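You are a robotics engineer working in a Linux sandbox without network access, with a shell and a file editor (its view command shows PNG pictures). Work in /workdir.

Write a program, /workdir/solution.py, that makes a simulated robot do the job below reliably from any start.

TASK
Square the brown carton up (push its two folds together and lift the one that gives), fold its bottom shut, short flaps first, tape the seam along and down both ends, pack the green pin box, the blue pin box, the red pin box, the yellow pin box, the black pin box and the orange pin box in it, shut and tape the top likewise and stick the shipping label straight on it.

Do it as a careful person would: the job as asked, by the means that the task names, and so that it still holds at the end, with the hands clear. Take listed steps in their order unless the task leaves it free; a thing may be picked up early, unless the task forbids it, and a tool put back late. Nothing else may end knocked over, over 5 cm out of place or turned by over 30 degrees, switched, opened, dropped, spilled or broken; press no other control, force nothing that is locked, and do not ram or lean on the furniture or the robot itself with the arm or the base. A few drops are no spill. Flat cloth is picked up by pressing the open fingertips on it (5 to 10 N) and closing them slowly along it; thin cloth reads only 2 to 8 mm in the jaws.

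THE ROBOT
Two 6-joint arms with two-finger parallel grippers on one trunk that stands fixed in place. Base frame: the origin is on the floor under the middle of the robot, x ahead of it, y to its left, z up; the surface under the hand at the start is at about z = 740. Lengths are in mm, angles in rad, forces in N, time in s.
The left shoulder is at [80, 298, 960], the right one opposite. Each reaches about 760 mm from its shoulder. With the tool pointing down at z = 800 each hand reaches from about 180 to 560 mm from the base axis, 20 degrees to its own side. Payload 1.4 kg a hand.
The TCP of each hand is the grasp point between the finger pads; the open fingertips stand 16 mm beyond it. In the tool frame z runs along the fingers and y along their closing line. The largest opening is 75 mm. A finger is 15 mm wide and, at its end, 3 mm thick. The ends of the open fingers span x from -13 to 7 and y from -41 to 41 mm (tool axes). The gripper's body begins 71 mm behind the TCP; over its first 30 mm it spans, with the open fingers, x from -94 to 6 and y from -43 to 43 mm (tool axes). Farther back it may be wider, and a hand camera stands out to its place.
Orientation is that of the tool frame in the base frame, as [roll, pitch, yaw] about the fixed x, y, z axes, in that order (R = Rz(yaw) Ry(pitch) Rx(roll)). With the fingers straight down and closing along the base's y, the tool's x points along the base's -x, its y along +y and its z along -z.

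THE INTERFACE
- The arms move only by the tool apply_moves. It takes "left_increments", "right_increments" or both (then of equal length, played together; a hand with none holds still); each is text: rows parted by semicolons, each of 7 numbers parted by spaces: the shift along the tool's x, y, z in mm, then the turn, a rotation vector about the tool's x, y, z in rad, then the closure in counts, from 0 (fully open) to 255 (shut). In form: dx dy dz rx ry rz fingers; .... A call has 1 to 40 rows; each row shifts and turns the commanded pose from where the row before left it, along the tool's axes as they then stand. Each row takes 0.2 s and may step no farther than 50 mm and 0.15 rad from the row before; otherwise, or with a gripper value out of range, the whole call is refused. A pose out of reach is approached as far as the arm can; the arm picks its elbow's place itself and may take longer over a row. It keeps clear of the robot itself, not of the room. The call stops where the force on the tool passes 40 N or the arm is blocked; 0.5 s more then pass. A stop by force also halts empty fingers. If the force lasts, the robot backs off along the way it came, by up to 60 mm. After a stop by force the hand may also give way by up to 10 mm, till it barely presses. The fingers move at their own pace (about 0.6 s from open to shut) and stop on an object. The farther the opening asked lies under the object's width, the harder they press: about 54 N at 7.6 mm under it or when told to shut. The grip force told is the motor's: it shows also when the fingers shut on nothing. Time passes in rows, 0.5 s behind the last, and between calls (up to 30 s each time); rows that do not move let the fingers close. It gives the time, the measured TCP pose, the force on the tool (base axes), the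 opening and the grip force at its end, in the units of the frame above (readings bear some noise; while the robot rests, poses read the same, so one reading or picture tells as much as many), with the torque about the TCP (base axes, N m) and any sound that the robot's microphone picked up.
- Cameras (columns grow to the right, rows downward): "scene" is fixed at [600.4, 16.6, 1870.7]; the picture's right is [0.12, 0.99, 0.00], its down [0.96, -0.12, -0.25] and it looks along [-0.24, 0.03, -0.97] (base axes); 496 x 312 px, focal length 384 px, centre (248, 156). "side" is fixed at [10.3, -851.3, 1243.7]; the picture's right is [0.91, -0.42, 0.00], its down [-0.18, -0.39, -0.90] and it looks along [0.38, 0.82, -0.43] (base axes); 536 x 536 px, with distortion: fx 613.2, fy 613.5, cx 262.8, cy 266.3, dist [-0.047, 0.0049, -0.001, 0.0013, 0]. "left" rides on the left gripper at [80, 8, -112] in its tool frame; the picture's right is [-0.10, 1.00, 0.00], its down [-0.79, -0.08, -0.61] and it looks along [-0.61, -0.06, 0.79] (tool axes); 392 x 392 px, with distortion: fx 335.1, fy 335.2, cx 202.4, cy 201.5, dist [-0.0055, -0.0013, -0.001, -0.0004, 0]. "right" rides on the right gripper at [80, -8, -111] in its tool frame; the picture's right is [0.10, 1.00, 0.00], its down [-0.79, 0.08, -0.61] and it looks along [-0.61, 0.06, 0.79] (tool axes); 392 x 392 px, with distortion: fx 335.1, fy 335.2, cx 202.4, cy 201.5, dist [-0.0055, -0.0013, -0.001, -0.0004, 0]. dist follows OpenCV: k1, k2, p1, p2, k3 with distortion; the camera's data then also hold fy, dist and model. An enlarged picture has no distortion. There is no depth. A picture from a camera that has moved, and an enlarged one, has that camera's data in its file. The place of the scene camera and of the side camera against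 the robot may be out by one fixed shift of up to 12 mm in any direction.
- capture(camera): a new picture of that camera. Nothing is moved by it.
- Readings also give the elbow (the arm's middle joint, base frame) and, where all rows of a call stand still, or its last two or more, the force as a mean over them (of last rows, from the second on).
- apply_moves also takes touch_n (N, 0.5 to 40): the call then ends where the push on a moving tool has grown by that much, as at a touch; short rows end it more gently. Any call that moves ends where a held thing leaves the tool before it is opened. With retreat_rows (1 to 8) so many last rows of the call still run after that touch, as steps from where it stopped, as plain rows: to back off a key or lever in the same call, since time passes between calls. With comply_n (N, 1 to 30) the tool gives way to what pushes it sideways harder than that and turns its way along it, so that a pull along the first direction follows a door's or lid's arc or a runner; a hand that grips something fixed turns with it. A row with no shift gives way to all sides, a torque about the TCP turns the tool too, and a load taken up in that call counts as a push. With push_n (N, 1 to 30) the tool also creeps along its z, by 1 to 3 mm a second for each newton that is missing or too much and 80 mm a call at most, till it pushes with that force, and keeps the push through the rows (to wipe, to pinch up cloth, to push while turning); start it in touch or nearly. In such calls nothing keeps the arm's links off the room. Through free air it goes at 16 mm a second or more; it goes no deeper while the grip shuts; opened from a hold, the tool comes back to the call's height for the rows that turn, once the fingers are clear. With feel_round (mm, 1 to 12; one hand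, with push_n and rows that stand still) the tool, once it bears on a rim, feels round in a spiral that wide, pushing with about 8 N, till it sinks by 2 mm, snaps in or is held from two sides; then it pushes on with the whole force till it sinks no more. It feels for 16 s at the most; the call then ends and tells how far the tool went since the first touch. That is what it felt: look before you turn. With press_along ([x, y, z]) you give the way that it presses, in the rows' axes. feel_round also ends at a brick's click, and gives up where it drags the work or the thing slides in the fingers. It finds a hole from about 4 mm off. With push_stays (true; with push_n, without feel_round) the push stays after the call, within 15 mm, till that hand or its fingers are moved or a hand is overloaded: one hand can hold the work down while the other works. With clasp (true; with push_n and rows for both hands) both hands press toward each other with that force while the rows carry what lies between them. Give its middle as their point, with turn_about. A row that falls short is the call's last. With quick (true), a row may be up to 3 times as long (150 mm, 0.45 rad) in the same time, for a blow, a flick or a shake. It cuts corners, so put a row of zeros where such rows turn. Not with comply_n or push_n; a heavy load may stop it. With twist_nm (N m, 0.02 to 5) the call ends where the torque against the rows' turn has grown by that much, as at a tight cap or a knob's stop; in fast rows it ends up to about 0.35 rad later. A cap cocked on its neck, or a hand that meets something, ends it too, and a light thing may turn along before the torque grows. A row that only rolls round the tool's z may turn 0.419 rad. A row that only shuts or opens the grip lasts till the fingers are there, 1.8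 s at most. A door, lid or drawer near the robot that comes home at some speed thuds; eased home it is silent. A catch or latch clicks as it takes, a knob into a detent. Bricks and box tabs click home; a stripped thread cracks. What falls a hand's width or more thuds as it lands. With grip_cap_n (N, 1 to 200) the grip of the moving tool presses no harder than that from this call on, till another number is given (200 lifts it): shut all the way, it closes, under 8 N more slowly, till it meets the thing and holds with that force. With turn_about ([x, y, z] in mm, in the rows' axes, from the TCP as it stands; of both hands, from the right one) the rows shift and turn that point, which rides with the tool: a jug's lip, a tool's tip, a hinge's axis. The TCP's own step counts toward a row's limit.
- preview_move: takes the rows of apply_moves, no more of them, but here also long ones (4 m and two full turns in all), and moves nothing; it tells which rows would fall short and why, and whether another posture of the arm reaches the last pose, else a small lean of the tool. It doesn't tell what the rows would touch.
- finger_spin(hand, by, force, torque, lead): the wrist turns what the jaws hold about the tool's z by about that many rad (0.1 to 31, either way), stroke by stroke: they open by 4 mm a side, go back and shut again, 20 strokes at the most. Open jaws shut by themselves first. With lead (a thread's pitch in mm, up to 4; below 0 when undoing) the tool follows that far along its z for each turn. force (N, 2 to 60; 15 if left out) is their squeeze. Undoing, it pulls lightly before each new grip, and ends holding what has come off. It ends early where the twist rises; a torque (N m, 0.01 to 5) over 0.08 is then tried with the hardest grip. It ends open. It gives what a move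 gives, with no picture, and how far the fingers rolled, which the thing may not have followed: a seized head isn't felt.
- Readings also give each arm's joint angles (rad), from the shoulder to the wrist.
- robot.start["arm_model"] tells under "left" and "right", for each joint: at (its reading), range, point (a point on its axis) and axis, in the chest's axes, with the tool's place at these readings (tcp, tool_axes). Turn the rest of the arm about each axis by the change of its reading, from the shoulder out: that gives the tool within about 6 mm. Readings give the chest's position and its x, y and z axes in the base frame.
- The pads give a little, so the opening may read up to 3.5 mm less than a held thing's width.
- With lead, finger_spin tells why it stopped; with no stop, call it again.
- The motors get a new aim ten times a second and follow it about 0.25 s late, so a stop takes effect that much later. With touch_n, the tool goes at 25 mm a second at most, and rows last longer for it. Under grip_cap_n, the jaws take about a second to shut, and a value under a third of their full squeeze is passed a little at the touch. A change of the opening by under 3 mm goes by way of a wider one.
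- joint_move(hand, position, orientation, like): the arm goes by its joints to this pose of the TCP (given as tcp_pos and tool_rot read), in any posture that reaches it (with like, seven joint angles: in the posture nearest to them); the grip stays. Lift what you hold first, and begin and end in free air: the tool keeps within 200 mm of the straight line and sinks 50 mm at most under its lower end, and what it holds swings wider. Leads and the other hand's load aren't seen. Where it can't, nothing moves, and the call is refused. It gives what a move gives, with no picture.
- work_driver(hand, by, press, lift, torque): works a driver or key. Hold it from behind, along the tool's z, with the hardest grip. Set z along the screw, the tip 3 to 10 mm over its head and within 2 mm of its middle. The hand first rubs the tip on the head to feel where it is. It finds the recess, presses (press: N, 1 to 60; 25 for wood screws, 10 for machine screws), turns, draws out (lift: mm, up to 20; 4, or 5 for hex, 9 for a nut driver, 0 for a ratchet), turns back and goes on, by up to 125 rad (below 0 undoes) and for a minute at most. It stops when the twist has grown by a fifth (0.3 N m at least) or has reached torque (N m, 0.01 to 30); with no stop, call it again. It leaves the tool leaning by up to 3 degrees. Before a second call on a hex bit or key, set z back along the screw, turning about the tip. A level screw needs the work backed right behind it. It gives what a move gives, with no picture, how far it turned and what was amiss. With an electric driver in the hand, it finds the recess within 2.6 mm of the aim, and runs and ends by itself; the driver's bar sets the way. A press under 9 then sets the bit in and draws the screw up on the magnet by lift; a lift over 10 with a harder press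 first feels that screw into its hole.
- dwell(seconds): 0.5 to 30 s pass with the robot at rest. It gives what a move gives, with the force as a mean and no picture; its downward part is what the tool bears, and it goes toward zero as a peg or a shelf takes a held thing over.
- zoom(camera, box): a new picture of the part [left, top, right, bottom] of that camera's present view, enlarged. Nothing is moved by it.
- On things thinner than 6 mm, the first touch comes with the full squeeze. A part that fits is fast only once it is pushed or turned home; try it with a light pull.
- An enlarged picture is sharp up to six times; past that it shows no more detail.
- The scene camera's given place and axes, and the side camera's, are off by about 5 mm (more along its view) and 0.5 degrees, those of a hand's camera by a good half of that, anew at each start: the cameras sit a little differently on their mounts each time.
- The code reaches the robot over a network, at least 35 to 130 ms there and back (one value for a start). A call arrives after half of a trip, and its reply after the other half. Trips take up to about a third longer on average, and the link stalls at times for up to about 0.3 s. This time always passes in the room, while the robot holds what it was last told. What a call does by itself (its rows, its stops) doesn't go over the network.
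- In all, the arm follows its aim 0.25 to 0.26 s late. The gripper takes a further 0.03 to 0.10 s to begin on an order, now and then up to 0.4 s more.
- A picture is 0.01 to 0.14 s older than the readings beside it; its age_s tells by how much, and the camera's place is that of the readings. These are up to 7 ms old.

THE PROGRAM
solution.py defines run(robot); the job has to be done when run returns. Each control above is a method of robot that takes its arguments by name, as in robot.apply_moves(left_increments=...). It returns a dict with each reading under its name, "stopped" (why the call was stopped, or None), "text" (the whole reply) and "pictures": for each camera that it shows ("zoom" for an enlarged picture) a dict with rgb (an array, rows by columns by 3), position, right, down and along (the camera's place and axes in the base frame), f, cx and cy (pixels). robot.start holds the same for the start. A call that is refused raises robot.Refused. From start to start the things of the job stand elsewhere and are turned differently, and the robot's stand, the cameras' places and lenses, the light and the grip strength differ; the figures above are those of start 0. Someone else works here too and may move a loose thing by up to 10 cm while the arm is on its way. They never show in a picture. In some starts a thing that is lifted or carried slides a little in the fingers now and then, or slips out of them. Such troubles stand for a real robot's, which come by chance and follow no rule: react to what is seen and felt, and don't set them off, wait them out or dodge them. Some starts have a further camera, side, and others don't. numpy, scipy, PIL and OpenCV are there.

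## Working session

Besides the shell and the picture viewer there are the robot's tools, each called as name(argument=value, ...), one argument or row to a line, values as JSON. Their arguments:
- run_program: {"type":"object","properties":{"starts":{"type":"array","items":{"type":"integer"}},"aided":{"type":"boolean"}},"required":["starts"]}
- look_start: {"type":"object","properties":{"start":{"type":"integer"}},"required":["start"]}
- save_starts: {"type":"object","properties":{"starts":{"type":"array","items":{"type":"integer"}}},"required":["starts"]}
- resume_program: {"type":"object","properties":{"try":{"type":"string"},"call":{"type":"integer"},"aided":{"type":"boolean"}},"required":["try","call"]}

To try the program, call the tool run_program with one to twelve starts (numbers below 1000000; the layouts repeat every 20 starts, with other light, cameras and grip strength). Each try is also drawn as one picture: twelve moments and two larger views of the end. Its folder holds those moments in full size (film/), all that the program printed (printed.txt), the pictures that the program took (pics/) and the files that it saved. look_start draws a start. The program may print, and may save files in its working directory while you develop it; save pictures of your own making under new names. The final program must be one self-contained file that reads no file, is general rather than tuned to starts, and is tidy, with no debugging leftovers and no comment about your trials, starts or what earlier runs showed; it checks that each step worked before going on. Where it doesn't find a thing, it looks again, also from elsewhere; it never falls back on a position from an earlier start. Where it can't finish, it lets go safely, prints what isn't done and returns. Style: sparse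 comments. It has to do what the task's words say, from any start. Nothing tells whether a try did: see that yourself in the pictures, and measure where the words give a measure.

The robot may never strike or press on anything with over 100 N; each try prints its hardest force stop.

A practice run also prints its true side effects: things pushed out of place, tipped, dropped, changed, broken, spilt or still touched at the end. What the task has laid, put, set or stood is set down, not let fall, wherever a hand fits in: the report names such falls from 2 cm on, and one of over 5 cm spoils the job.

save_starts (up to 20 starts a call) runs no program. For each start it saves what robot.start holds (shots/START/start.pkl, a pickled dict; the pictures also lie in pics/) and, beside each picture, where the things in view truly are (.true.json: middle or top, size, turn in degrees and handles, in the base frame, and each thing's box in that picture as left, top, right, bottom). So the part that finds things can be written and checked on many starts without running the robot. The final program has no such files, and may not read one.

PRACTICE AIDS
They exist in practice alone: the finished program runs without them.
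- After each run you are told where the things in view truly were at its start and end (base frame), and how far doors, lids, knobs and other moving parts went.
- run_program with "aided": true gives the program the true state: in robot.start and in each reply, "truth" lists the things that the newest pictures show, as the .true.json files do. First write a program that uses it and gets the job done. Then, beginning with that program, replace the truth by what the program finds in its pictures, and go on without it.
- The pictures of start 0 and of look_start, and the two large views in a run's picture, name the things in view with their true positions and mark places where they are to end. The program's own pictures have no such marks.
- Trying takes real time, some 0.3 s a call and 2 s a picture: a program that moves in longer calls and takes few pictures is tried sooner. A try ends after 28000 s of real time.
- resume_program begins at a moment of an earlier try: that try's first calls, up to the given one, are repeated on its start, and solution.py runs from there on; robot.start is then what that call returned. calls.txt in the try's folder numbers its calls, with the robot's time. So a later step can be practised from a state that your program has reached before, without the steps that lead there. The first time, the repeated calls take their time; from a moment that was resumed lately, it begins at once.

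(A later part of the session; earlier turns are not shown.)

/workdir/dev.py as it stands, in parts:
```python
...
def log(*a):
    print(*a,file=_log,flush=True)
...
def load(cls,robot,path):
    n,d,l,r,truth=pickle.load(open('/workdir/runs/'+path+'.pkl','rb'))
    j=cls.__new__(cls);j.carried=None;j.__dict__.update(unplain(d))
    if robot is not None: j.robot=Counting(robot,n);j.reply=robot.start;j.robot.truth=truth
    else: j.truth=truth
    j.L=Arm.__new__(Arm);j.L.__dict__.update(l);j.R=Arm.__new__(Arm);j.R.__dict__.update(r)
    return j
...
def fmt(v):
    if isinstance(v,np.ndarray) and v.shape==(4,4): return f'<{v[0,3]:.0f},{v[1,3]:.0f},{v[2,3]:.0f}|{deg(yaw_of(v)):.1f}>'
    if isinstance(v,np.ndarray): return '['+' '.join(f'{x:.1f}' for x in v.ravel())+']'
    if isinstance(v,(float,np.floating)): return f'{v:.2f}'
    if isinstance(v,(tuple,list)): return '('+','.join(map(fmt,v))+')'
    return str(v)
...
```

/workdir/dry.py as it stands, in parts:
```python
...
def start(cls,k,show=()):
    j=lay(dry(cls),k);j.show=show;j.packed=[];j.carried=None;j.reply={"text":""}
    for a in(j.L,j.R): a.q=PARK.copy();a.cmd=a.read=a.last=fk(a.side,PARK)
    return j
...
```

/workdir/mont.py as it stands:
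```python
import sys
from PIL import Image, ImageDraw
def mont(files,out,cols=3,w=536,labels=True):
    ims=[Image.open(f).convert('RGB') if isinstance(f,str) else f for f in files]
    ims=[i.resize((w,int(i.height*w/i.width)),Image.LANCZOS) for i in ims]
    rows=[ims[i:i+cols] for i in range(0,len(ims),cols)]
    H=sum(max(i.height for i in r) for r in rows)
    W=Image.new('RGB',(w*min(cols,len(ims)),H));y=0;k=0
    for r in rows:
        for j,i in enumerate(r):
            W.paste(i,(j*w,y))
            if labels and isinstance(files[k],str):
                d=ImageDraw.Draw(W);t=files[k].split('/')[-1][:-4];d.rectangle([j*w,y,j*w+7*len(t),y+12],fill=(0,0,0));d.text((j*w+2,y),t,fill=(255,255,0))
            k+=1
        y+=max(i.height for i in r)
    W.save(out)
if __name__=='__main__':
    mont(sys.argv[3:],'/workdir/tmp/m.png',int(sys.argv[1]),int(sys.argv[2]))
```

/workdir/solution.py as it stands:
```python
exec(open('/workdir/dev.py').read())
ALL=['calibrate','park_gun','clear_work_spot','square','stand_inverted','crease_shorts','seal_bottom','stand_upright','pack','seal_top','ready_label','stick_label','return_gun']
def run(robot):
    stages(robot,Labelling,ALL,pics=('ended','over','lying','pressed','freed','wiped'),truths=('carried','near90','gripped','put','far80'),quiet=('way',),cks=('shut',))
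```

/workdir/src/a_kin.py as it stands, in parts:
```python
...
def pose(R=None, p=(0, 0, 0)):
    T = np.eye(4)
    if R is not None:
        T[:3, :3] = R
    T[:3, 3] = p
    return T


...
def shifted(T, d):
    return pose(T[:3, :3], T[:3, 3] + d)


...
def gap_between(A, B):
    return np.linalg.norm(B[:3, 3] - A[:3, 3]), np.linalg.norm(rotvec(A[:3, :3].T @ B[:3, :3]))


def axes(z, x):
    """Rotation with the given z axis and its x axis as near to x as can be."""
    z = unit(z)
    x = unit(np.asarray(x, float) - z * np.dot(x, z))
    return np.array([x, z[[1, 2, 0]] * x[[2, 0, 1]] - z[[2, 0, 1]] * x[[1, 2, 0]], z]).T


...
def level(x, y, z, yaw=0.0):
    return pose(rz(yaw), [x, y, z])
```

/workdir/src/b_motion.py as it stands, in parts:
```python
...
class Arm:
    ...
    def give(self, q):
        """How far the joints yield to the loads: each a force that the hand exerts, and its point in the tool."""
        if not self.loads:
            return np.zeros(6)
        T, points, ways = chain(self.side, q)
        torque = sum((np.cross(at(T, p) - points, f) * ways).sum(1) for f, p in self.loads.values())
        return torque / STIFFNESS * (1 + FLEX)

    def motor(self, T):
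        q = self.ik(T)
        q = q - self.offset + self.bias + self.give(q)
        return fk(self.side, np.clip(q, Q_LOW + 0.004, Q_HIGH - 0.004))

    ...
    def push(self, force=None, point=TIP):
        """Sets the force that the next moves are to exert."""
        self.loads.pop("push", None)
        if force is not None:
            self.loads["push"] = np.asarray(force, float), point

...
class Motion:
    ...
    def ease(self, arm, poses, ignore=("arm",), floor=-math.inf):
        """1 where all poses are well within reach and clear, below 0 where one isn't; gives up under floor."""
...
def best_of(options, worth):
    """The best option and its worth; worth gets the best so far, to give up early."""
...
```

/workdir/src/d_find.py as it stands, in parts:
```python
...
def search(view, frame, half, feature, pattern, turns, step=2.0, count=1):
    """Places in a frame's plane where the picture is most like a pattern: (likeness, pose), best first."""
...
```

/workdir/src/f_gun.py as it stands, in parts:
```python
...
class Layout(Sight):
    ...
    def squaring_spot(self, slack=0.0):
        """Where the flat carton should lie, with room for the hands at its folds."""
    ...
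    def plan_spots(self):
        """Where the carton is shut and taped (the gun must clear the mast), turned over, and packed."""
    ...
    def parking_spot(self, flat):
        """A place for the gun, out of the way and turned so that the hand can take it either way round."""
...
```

```bash
cd /workdir && cat > t_x.py <<'E'
exec(open('dev.py').read())
import re
for run in('047','048','050'):
  for d in sorted(_g.glob(f'runs/{run}_*')):
    try: j=load(Labelling,None,d[5:]+'/ck_park_gun')
    except Exception: continue
    T=open(d+'/log.txt').read().split('\n');F=None;n=0
    for i,l in enumerate(T):
        m=re.search(r'flat [\d.]+ <(-?\d+),(-?\d+),740\|(-?[\d.]+)>',l)
        if m: F=level(float(m[1]),float(m[2]),740,rad(float(m[3])))
        if (' squeezed' in l or ('STOP' in l and ' met ' in T[i-1])) and n<(1 if run!='050' else 4):
            f=(27,29,29,31)[n%4];n+=1;R=j.R;R.bias=np.zeros(6)
            A=F@tip([15,-272,3],vec(.3,-.05,-1),-X);R.loads={};M0=R.motor(A);R.push(f*F[:3,1],vec(0,0,10));M=R.motor(A);g=gap_between(M0,M)
            print(d[5:],'BLOCK' if 'STOP' in l else 'ok   ',f,fmt(F),'%.0f %.3f'%g,np.round(100*R.give(R.ik(A))),'m%.2f'%ik(1,M)[1])
E
python t_x.py; grep -n "squeeze" old/src1/g_carton.py | head; 
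```

```text
047_start0 ok    27 <431,44,740|6.8> 150 0.542 [ 15.  -1.  -1.  -6. -49.  12.] m1.13
047_start1 ok    27 <374,85,740|-0.3> 154 0.606 [ 11.  -3.  -6. -25. -46.  12.] m0.94
047_start3 ok    27 <374,61,740|-0.1> 146 0.585 [ 11.  -2.  -5. -21. -47.  12.] m0.90
047_start4 ok    27 <308,-24,740|4.3> 112 0.528 [  9.   0.   1.   3. -49.  12.] m0.54
047_start5 ok    27 <355,77,740|0.5> 149 0.600 [ 11.  -2.  -5. -24. -47.  12.] m0.85
047_start6 ok    27 <338,-88,740|-0.3> 123 0.544 [ 10.   1.   3.  13. -48.  12.] m0.63
047_start9 ok    27 <308,92,740|-0.3> 164 0.646 [  9.  -3.  -7. -33. -44.  12.] m0.76
048_start0 ok    27 <433,42,740|6.1> 150 0.543 [ 15.  -1.  -1.  -7. -49.  12.] m1.13
048_start1 BLOCK 27 <374,87,740|-0.2> 155 0.607 [ 11.  -3.  -6. -25. -46.  12.] m0.95
048_start12 BLOCK 27 <324,104,740|-3.5> 177 0.677 [  9.  -4.  -9. -38. -42.  12.] m0.83
048_start4 ok    27 <309,-25,740|4.8> 113 0.529 [  9.   0.   1.   4. -49.  12.] m0.56
048_start5 ok    27 <353,73,740|0.4> 148 0.598 [ 10.  -2.  -5. -23. -47.  12.] m0.83
048_start6 ok    27 <338,-88,740|-0.3> 122 0.543 [ 10.   1.   3.  13. -48.  12.] m0.63
048_start9 BLOCK 27 <312,95,740|-0.2> 165 0.647 [  9.  -3.  -7. -33. -44.  12.] m0.78
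050_start0 ok    27 <431,44,740|6.3> 149 0.543 [ 15.  -1.  -1.  -7. -49.  12.] m1.13
050_start1 BLOCK 27 <372,87,740|-0.1> 155 0.607 [ 11.  -3.  -6. -25. -46.  12.] m0.95
050_start1 BLOCK 29 <374,77,740|-0.9> 163 0.646 [ 12.  -3.  -6. -26. -50.  13.] m0.93
050_start1 BLOCK 29 <375,71,740|-2.7> 165 0.653 [ 11.  -3.  -6. -28. -50.  13.] m0.89
050_start1 BLOCK 31 <376,61,740|-4.1> 174 0.697 [ 12.  -3.  -7. -30. -53.  14.] m0.86
050_start10 ok    27 <325,-66,740|-2.1> 112 0.519 [ 10.   0.   1.   3. -49.  12.] m0.59
050_start12 BLOCK 27 <324,105,740|-3.1> 175 0.672 [  9.  -4.  -8. -37. -43.  12.] m0.84
050_start12 BLOCK 29 <330,94,740|-4.7> 187 0.720 [ 10.  -4.  -9. -40. -46.  13.] m0.82
050_start12 BLOCK 29 <341,92,740|-7.7> 196 0.746 [  9.  -5. -10. -43. -44.  13.] m0.82
050_start12 BLOCK 31 <347,95,740|-8.9> 214 0.813 [ 10.  -5. -11. -48. -46.  14.] m0.84
050_start15 ok    27 <321,-112,740|6.6> 140 0.581 [ 11.   2.   5.  23. -47.  12.] m0.73
050_start17 ok    27 <450,32,740|0.1> 152 0.557 [ 14.  -1.  -3. -13. -48.  12.] m1.16
050_start2 ok    27 <332,41,740|0.5> 135 0.570 [ 10.  -2.  -4. -19. -48.  12.] m0.72
050_start4 ok    27 <303,-22,740|5.6> 113 0.529 [  9.   0.   1.   4. -49.  12.] m0.54
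050_start9 BLOCK 27 <308,89,740|-1.7> 167 0.656 [  9.  -4.  -8. -34. -44.  12.] m0.73
050_start9 BLOCK 29 <311,85,740|-2.5> 179 0.704 [  9.  -4.  -8. -37. -47.  13.] m0.73
050_start9 BLOCK 29 <320,79,740|-3.9> 179 0.705 [  9.  -4.  -8. -37. -47.  13.] m0.73
050_start9 BLOCK 31 <322,71,740|-6.3> 195 0.768 [  9.  -4. -10. -42. -49.  14.] m0.69grep: old/src1/g_carton.py: No such file or directory
```

```bash
cd /workdir && f() { sed 's/ box\[.*//; s/ gun\[.*//' | cut -c1-150; }; echo == 9; awk '/CHECKPOINT seal_top/{f=1} f' runs/050_start9/log.txt | f | head -n 24; echo == 7; sed -n '2,9p' runs/050_start7/log.txt | cut -c1-200; echo == 17; awk '/ top /{f=1} f' runs/050_start17/log.txt | f | head -n 14; for k in 2 15 4; do echo == $k; awk '/CHECKPOINT stand_inverted/{f=1} f' runs/050_start$k/log.txt | f | head -n 11; done
```

```text
== 9
CHECKPOINT seal_top call 717 t 1251.9
1255s #719 locate 0 (0.37) <334,-172,740|32.5> from <335,-174,740|32.2> C[409, -132, 790] yaw-58 tilt90
1255s #719 clasp (60,-10,0) 0.86 
1255s #719 clasp (60,30,0) 0.98 
1255s #719 clasp (60,-10,0) 1.00 
1255s #719 clasp (60,10,0) 0.94 
1267s #723 clasped [2.6 111.9 1.9] [-3.9 -113.8 -4.4] 
1273s #728 carried [0.8 107.4 1.3] [1.0 -118.2 -5.6] C[411, -46, 790] yaw-89 tilt90
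1281s #732 locate 0 (0.32) <323,-45,740|1.1> from <322,-40,740|0.0> C[411, -46, 790] yaw-89 tilt90
CHECKPOINT ready_label call 732 t 1280.9
1281s #733 clasp 67 -1 -0.50 
   TEXT 734 right hand out of reach, approached as far as the arm can: row 7 (row 7: the arm would meet the robot's body; short by 8.0 mm and 0.035 ra
   TEXT 735 right hand out of reach, approached as far as the arm can: row 1 (row 1: the arm would meet the robot's body; short by 13.0 mm and 0.0 rad
   TEXT 736 right hand out of reach, approached as far as the arm can: row 1 (row 1: the arm would meet the robot's body; short by 22.0 mm and 0.035 r
   TEXT 737 right hand out of reach, approached as far as the arm can: row 1 (row 1: the arm would meet the robot's body; short by 22.0 mm and 0.035 r
   TEXT 738 right hand out of reach, approached as far as the arm can: row 1 (row 1: the arm would meet the robot's body; short by 40.0 mm and 0.14 ra
   TEXT 739 right hand out of reach, approached as far as the arm can: row 1 (row 1: the arm would meet the robot's body; short by 5.0 mm and 0.0 rad)
   TEXT 740 right hand out of reach, approached as far as the arm can: row 1 (row 1: the arm would meet the robot's body; short by 22.0 mm and 0.087 r
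   TEXT 741 right hand out of reach, approached as far as the arm can: row 1 (row 1: the arm would meet the robot's body; short by 11.0 mm and 0.07 ra
   TEXT 742 right hand out of reach, approached as far as the arm can: row 1 (row 1: the arm would meet the robot's body; short by 4.0 mm and 0.017 ra
1293s #744 pinched [7.6 -56.7 47.2] [-0.4 -0.1 -0.8] 
1305s #752 over C[411, -46, 790] yaw-89 tilt90
1310s #754 lying [6.7 -39.0 12.9] [-0.1 0.1 0.9] C[411, -46, 790] yaw-89 tilt90
1322s #759 pressed [-1.4 37.6 2.0] C[411, -46, 790] yaw-89 tilt90
== 7
60s #36 above 1.00 (3.53,0.04) 
   STOP 44 stopped in row 1 (right hand): the force on the tool passed its limit  [0.1, 0.2, -0.1] [-0.7, 2.5, 5.9]
72s #46 failed stopped in row 1 (right hand): the force on the tool passed its limit at 40 N (the reading C[379, -47, 742] yaw-93 tilt0 gun[324, -549, 847] yaw14 tilt3 box[588, 220, 755]t0 box[243, 19
   STOP 51 stopped in row 2 (right hand): the force on the tool passed its limit  [0.7, 0.6, 0.3] [-1.4, 0.0, 9.3]
   STOP 54 stopped in row 2 (right hand): the force on the tool passed its limit  [0.1, 0.0, 0.1] [-1.1, 0.3, 6.8]
   STOP 57 stopped in row 2 (right hand): the force on the tool passed its limit  [1.1, -0.4, -0.2] [-1.5, -0.1, 6.7]
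108s #73 above 1.00 False 
   STOP 74 stopped in row 3 (right hand): the force on the tool passed its limit  [0.8, 0.2, 0.2] [0.5, -0.3, 1.5]
== 17
156s #87 top [20.2 104.4 0.9] [15.3 -131.8 162.8] [-2.0 -2.3 7.0] 
161s #89 past 100 [0.5 -3.4 -6.0] [-1.7 -0.9 4.9] 
162s #90 past 115 [-0.4 -5.9 -10.6] [-1.7 -0.4 2.7] 
164s #91 past 130 [-1.6 -14.1 -9.2] [-1.1 -1.9 0.8] 
166s #92 past 140 [5.3 -9.7 8.9] [-0.9 -1.8 2.6] 
176s #96 locate 0 (0.32) <460,36,740|-0.1> from <450,39,740|0.1>
CHECKPOINT square call 96 t 175.8
176s #96 clasp (27,65,0) 0.27 
176s #96 clasp (45,75,0) 0.07 
187s #101 clasped [-6.0 100.2 1.3] [-7.3 -97.6 9.7] 
188s #104 failed the hands did not meet the carton's ends C[457, 51, 742] yaw-89 tilt0 backW=110 leftW=70 rightW=70
203s #111 locate 0 (0.33,0.23) <459,37,740|0.9> from <460,36,740|-0.1>
203s #111 clasp (27,65,0) 0.27 
203s #111 clasp (45,75,0) 0.07 
== 2
CHECKPOINT stand_inverted call 122 t 214.8
222s #126 shorts 40 
224s #127 shorts 80 
   STOP 129 stopped in row 1 (right hand): the held thing left the tool; the comma [0.2, 1.3, 1.1] [0.6, -0.4, 0.9]
   STOP 130 stopped in row 2 (right hand): the held thing left the tool; the comma [-0.7, 0.9, 0.0] [0.8, 0.2, 2.6]
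229s #130 creased 8.40 12.20 
CHECKPOINT crease_shorts call 132 t 232.1
237s #136 locate 0 (0.40) <351,-45,740|-13.1> from <348,-42,740|-10.5> C[269, -31, 869] yaw-105 tilt90
237s #136 clasp (-81.50,0,50) 1.00 
246s #140 drawing 2.50 
260s #147 locate 0 (0.00) <347,-210,740|45.0> from <343,-159,740|34.5> C[345, -7, 942] yaw-92 tilt128
== 15
CHECKPOINT stand_inverted call 122 t 202.0
209s #126 shorts 40 
211s #127 shorts 80 
   STOP 129 stopped in row 1 (right hand): the held thing left the tool; the comma [-0.1, 0.4, 2.0] [-0.9, -0.5, 0.2]
   STOP 130 stopped in row 2 (right hand): the held thing left the tool; the comma [0.0, -0.4, 1.2] [-2.0, 1.8, 1.0]
216s #130 creased 8.90 11.70 
CHECKPOINT crease_shorts call 132 t 218.9
224s #136 locate 0 (0.23) <323,-46,740|2.7> from <327,-38,740|1.0> C[244, -36, 869] yaw-86 tilt90
224s #137 locate 0 (0.23) <322,-46,740|1.3> from <327,-38,740|1.0> C[244, -36, 869] yaw-86 tilt90
232s #139 locate 0 (0.23) <304,-43,740|0.8> from <327,-38,740|1.0> C[244, -36, 869] yaw-86 tilt90 lbf=106 rbf=106
236s #141 locate 0 (0.17) <331,-22,740|3.1> from <327,-38,740|1.0> C[244, -36, 869] yaw-86 tilt90 lbf=106 rbf=106
== 4
CHECKPOINT stand_inverted call 120 t 226.6
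235s #125 shorts 40 
237s #126 shorts 80 
   STOP 127 stopped in row 2 (left hand): the arm was blocked (hand on something o [0.3, 0.8, 3.1] [-0.1, -0.2, 2.3]
GAVE UP in crease_shorts stopped in row 2 (left hand): the arm was blocked (hand on something outside); the commanded pose is now the measured one
238s #129 failed end C[239, -46, 869] yaw-90 tilt90 lbf=78 rbf=80
```

```bash
cd /workdir && ls runs/050_start{7,17,2,4}/s0[1-3]* | tr '\n' ' '; python mont.py 4 400 $(ls runs/050_start7/s0[12]* runs/050_start17/s0[12]* runs/050_start4/s0[12]*) $(ls runs/050_start2/s*failed* | head -n 2); awk '/CHECKPOINT pack/{f=1} f' runs/050_start0/log.txt | sed 's/ box\[.*//' | cut -c1-130 | sed -n '12,36p'
```

```text
runs/050_start17/s01_failed_side.png runs/050_start17/s02_failed.png runs/050_start17/s03_failed_side.png runs/050_start2/s01_locate.png runs/050_start2/s02_locate.png runs/050_start2/s03_locate.png runs/050_start4/s01_failed_side.png runs/050_start4/s02_failed.png runs/050_start7/s01_failed_side.png runs/050_start7/s02_failed.png runs/050_start7/s03_failed_side.png 763s #466 far80 [0.7 80.3 104.0] C[441, -46, 790] yaw-44 tilt90
765s #467 far90 [30.1 81.6 102.5] 
774s #472 near90 [29.8 81.6 102.2] [-23.0 -16.3 108.0] C[441, -46, 790] yaw-44 tilt90 btf=85
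CHECKPOINT shut474 call 474 t 777.2
777s #474 shut [3.6 82.3 101.8] 
781s #476 locate 0 (0.34) <383,-105,740|46.6> from <384,-104,740|45.1> C[441, -46, 790] yaw-44 tilt90
786s #481 above 1.00 (1.56,0.01) 
806s #490 roll -92 12 [-2.5 -89.4 9.0] [1.3 -1.6 0.0] 1 
806s #491 roll -92 12 [-1.3 -90.2 8.5] [1.9 -2.7 0.0] 1 
807s #492 roll -100 28 [0.1 -99.6 18.9] [1.9 -2.7 0.0] 1 
809s #493 roll -145 20 [-4.1 -142.1 9.1] [1.9 -2.7 0.0] 1 
   SOUND 494 ['heard: snap']
810s #494 roll -145 -52.00 [-1.7 -145.3 -53.8] [2.9 -2.5 1.1] 1 
812s #495 roll -127 -52.00 [-3.9 -129.0 -60.4] [4.9 -2.5 6.1] 0 
814s #496 roll -125 -52.00 [-2.1 -123.6 -57.0] [6.0 0.0 9.2] 1 
   SOUND 497 ['heard: snap, rip']
815s #497 roll -125 -38 [3.1 -123.0 -37.9] [4.4 0.0 9.1] 2 
817s #498 roll -125 -25 [3.0 -123.0 -26.1] [2.9 0.0 9.8] 2 
818s #499 roll -125 -13 [3.5 -122.9 -12.1] [1.2 0.0 9.2] 3 
818s #499 wall 
819s #500 roll -125 -13 [3.9 -121.6 -11.5] [-0.8 0.0 8.3] 3 
820s #501 roll -125 -13 [1.5 -124.1 -13.1] [-1.5 0.0 8.3] 3 
821s #502 roll -124 6 [-5.3 -122.5 -0.3] [1.1 0.0 12.1] 3 
822s #503 roll -114 15 [-4.0 -115.9 12.2] [3.5 1.1 13.8] 3 
823s #504 roll -104 15 [1.1 -106.1 18.0] [2.9 2.4 12.0] 3 
```

View /workdir/tmp/m.png

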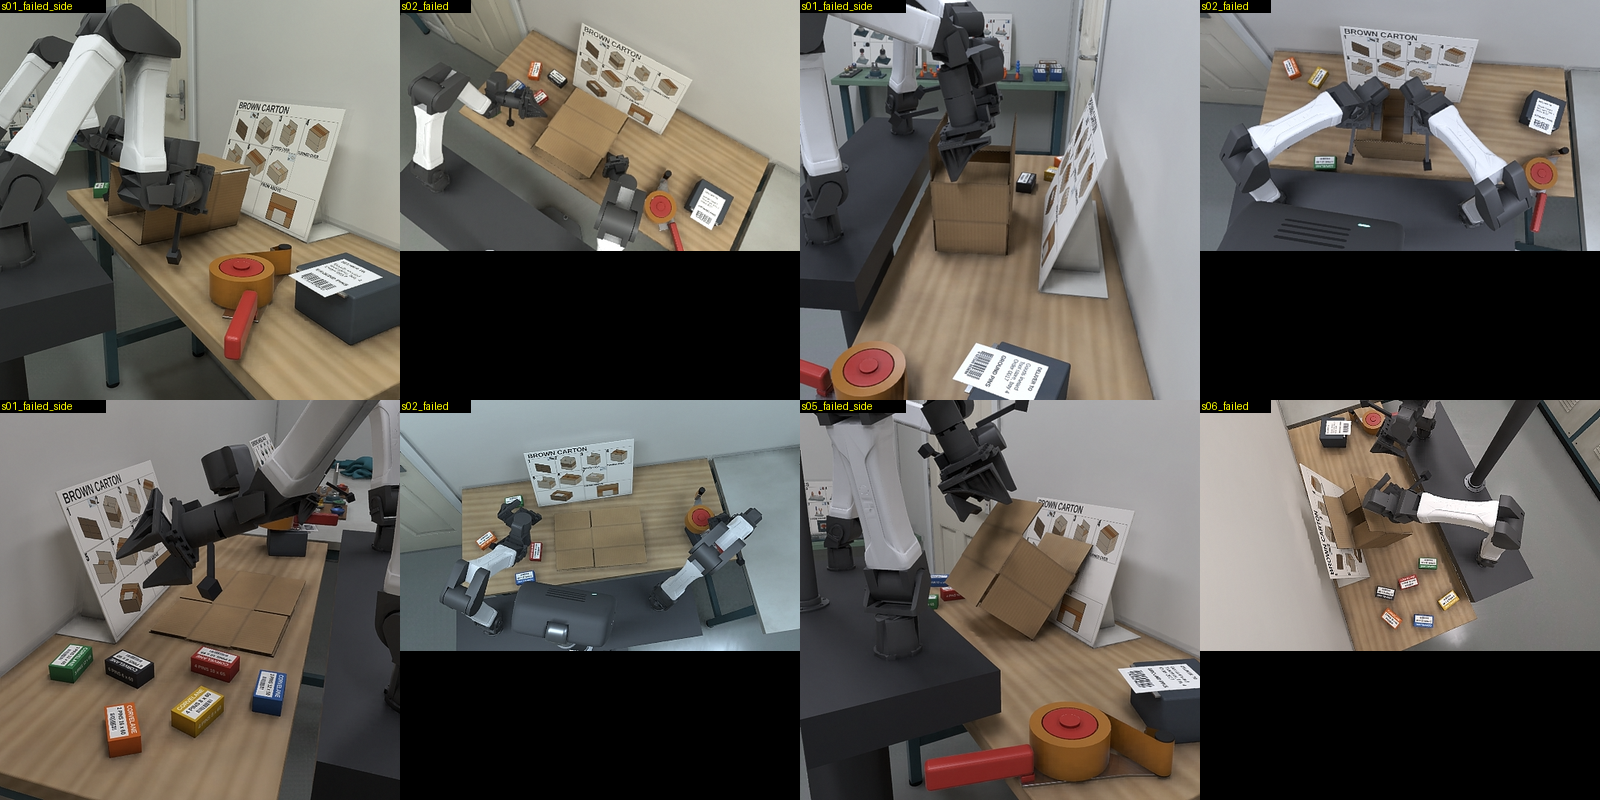

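```bash
cd /workdir && for k in 0 2 4 9 10 15 17; do awk '/CHECKPOINT square/{f=1} f' runs/050_start$k/log.txt | grep -m4 "clasp\|carried" | sed 's/^[0-9]*s #[0-9]* //; s/ gun.*//' | tr '\n' ' ' | cut -c1-230; echo; done; cat > t_x.py <<'E'
exec(open('dev.py').read())
for k in (7,9,2):
    j=load(Labelling,None,f'050_start{k}/ck_calibrate');print(k,fmt(j.label),fmt(j.gun),fmt(j.leaflet),[ (n,t['centre']) for n,t in j.truth.items() if n in('shipping label','label feeder')])
j=load(Labelling,None,'050_start7/ck_calibrate');j.plan_spots();G=j.parking_spot(j.squaring_spot(6));print(fmt(G),fmt(G@pose(None,GUN_MIDDLE)))
for k in (17,0,4): j=load(Labelling,None,f'050_start{k}/ck_calibrate');print(k,deg(j.L.offset),deg(j.R.offset))
E
python t_x.py; sed -n '30,44p' runs/050_start7/calls.txt | tr '\n' ';'
```

```text
clasp (35,55,0) 0.70  clasp (35,70,0) 0.50  clasped [-0.6 113.5 0.7] [5.3 -116.5 11.4]  carried [-7.8 109.7 -8.2] [-7.8 -112.3 7.0] C[282, -46, 869] yaw-90 tilt90 

clasp (35,50,0) 0.84  clasp (45,60,0) 0.33  clasped [-1.2 111.8 1.6] [4.9 -114.2 8.9]  carried [-14.5 100.8 -4.9] [-17.4 -98.3 7.0] C[270, -46, 869] yaw-113 tilt90 backW=61 leftW=119 rightW=119 

clasp (27,45,0) 0.37  clasp (27,60,0) 0.48  clasped [-2.2 111.1 2.8] [-0.9 -114.4 5.4]  carried [-8.7 110.7 -4.7] [-11.5 -111.1 3.8] C[239, -48, 869] yaw-90 tilt90 

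clasp (35,45,0) 0.94  clasp (35,55,0) 0.25  clasped [-2.4 112.6 -1.6] [8.2 -113.4 13.5]  carried [-4.9 111.8 -3.9] [-3.4 -111.2 6.0] C[240, -46, 869] yaw-90 tilt90 

clasp (35,55,0) 0.80  clasp (27,65,0) 0.49  clasped [2.1 115.0 4.1] [6.7 -117.2 6.8]  carried [-9.9 112.2 -4.1] [-11.3 -113.3 3.7] C[245, -38, 869] yaw-90 tilt90 

clasp (27,40,0) 0.57  clasp (35,65,0) 0.55  clasped [2.4 110.1 6.7] [3.9 -116.6 4.3]  carried [-2.6 113.6 -5.9] [-9.5 -110.3 5.9] C[244, -32, 870] yaw-86 tilt90 backW=95 leftW=85 rightW=85 

clasp (27,65,0) 0.27  clasp (45,75,0) 0.07  clasped [-6.0 100.2 1.3] [-7.3 -97.6 9.7]  clasp (27,65,0) 0.27  

7 <557,-712,815|-90.3> <578,-430,769|6.1> <547,-92,740|0.5> [('shipping label', [295.0, -572.0, 815.0]), ('label feeder', [320.0, -566.0, 777.0])]
9 <242,-426,815|-79.8> <479,-288,769|-2.9> <472,78,740|2.9> [('shipping label', [246.0, -429.0, 815.0]), ('label feeder', [271.0, -425.0, 777.0])]
2 <400,-496,815|-111.1> <478,-381,769|-3.3> <482,-13,740|-2.2> [('shipping label', [402.0, -497.0, 815.0]), ('label feeder', [426.0, -506.0, 777.0])]
<464,-565,769|15.0> <331,-554,769|15.0>
17 [ 0.3  0.5 -0.5 -3.1  0.9  1.1] [-0.1  0.6 -0.3 -0.7 -0.5  1.1]
0 [ 0.4  0.4 -0.4  0.7  2.5  1.7] [ 0.2  0.5 -0.1  0.2 -0.5 -1.7]
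4 [-0.   0.3  0.2  0.1 -0.5 -2.2] [-0.3  0.2  0.1  5.1 -1.1 -1.7]
30 53.6 s apply_moves;31 53.7 s zoom;32 57.8 s apply_moves;33 58.6 s apply_moves;34 59.5 s apply_moves;35 60.3 s apply_moves;36 60.4 s zoom;37 64.2 s apply_moves;38 65.0 s apply_moves;39 65.9 s apply_moves;40 66.9 s apply_moves;41 68.5 s apply_moves;42 70.5 s apply_moves;43 71.5 s apply_moves;44 72.5 s apply_moves;
```

```bash
cd /workdir
cat > t_x.py <<'E'
exec(open('dry.py').read())
def hand(arm, option, M, out=0.0, up=0.0):
    lean, pitch, roll = rad(option)
    R = ry(-pitch) @ axes(arm.side * Y * math.cos(lean) - Z * math.sin(lean), -X) @ rz(roll)
    return shifted(M @ tip([0, -arm.side * (113 + out), 0], R[:, 2], R[:, 0]), up * Z)
for k in range(20):
    j=start(Labelling,k);j.plan_spots();j.blocks.pop('gun');F=j.squaring_spot(6);j.blocks.pop('carton')
    s,spot=F@pose(None,[0,-14,82]),j.middle_spot;up=level(min(spot[0,3],340),spot[1,3],TABLE+180);end=shifted(spot,126*Z)@pose(ry(math.pi/2))
    path=[s,shifted(s,30*Z),up]+[up@pose(ry(rad(a))) for a in(30,60,90)]+[shifted(end,18*Z),end]
    out=[]
    for arm in(j.L,j.R):
        arm.fingers=0
        for rolls in((0,),(90,),(-90,)):
            def worth(o,floor):
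                P=[hand(arm,o,M,*a) for M in(path[0],path[-1]) for a in((22,),(36,30))]+[hand(arm,o,M) for M in path]
                return j.ease(arm,P,('arm','carton'),floor)
            o,e=best_of(itertools.product((35,27,45,55),range(-20,91,5),rolls),worth);out.append(f'{o[0]},{o[1]},{o[2]}:{e:.2f}')
    print(k,fmt(F),*out)
E
python t_x.py
```

```text
0 <434,43,740|5.8> 45,65,0:0.73 35,55,90:0.54 35,50,-90:0.56 35,65,0:0.36 27,70,90:0.85 27,65,-90:0.09
1 <374,84,740|-0.2> 45,60,0:0.71 35,55,90:0.48 35,50,-90:0.56 45,65,0:0.38 27,55,90:0.22 45,60,-90:0.01
2 <334,26,740|0.0> 35,50,0:0.77 27,45,90:0.33 35,45,-90:0.55 35,60,0:0.42 27,55,90:0.31 55,55,-90:-0.15
3 <371,48,740|0.3> 35,55,0:1.00 27,45,90:0.57 35,45,-90:0.57 35,60,0:0.42 27,55,90:0.44 55,60,-90:0.13
4 <307,-28,740|3.9> 27,45,0:0.48 45,45,90:-0.01 35,35,-90:0.22 27,65,0:0.46 27,60,90:0.66 35,55,-90:-0.20
5 <350,73,740|0.0> 35,55,0:0.93 35,45,90:0.28 35,45,-90:0.57 35,60,0:0.42 45,55,90:0.26 55,60,-90:0.01
6 <338,-89,740|-0.3> 35,55,0:0.91 27,45,90:0.57 45,50,-90:0.40 35,65,0:0.61 27,60,90:0.64 45,55,-90:-0.23
7 <379,-67,740|-3.0> 35,50,0:0.78 35,50,90:0.63 35,45,-90:0.57 35,65,0:0.61 27,60,90:0.64 35,60,-90:0.04
8 <432,24,740|6.0> 55,65,0:0.58 35,55,90:0.52 35,50,-90:0.59 35,70,0:0.35 27,70,90:0.81 27,65,-90:0.09
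9 <309,85,740|-0.1> 27,45,0:0.71 35,40,90:0.03 35,45,-90:0.54 35,55,0:0.26 35,45,90:0.04 35,50,-90:-0.21
10 <343,-184,740|-0.0> 45,60,0:0.83 35,50,90:0.63 45,60,-90:0.35 35,65,0:0.59 35,60,90:0.64 27,75,-90:-0.41
11 <397,26,740|-2.0> 35,60,0:0.95 27,50,90:0.60 35,50,-90:0.59 35,65,0:0.43 27,60,90:0.45 45,60,-90:0.04
12 <325,93,740|-3.7> 35,50,0:0.78 45,50,90:-0.04 35,45,-90:0.57 45,60,0:0.24 35,45,90:-0.03 35,50,-90:-0.28
13 <338,97,740|9.0> 27,45,0:0.77 27,40,90:0.15 35,45,-90:0.57 35,65,0:0.61 27,60,90:0.60 55,60,-90:0.13
14 <325,35,740|0.0> 27,45,0:0.71 27,40,90:0.22 35,45,-90:0.57 35,60,0:0.24 27,50,90:0.24 55,55,-90:-0.20
15 <321,-110,740|6.4> 27,45,0:0.62 35,45,90:0.28 45,45,-90:-0.32 35,65,0:0.61 27,65,90:0.65 55,55,-90:-0.21
16 <419,57,740|-10.0> 35,50,0:0.44 55,65,90:0.53 35,50,-90:0.59 45,65,0:0.35 35,55,90:0.14 45,60,-90:0.04
17 <435,31,740|-0.2> 35,65,0:0.55 27,60,90:0.35 35,65,-90:0.58 35,70,0:-0.01 27,70,90:0.41 35,65,-90:-0.28
18 <346,-53,740|8.0> 27,50,0:0.41 35,50,90:0.05 35,40,-90:0.02 35,70,0:0.35 35,65,90:0.63 45,60,-90:-0.06
19 <400,105,740|9.0> 27,55,0:0.98 27,50,90:0.60 35,50,-90:0.56 35,65,0:0.43 27,70,90:0.71 27,65,-90:0.09
```

```bash
cd /workdir; ls; wc -l src/*.py; cat solution.py
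```

```text
dev.py
dev0.py
dry.py
ed.py
mont.py
old
pics
runs
shots
show.sh
solution.py
src
start0
t_ba.py
t_ba2.py
t_cal.py
t_cam.py
t_d.py
t_find.py
t_fit.py
t_g.py
t_kin.py
t_l.py
t_lay.py
t_lay2.py
t_lay20.py
t_p.py
t_pin.py
t_reach.py
t_reach2.py
t_reach3.py
t_reach4.py
t_sv.py
t_views.py
t_w.py
t_x.py
tmp
  179 src/a_kin.py
  356 src/b_motion.py
  182 src/c_vision.py
  186 src/d_find.py
  128 src/e_sight.py
  167 src/f_gun.py
  540 src/g_carton.py
  159 src/h_tape.py
  161 src/i_pack.py
   90 src/j_label.py
 2148 total
exec(open('/workdir/dev.py').read())
ALL=['calibrate','park_gun','clear_work_spot','square','stand_inverted','crease_shorts','seal_bottom','stand_upright','pack','seal_top','ready_label','stick_label','return_gun']
def run(robot):
    stages(robot,Labelling,ALL,pics=('ended','over','lying','pressed','freed','wiped'),truths=('carried','near90','gripped','put','far80'),quiet=('way',),cks=('shut',))
```

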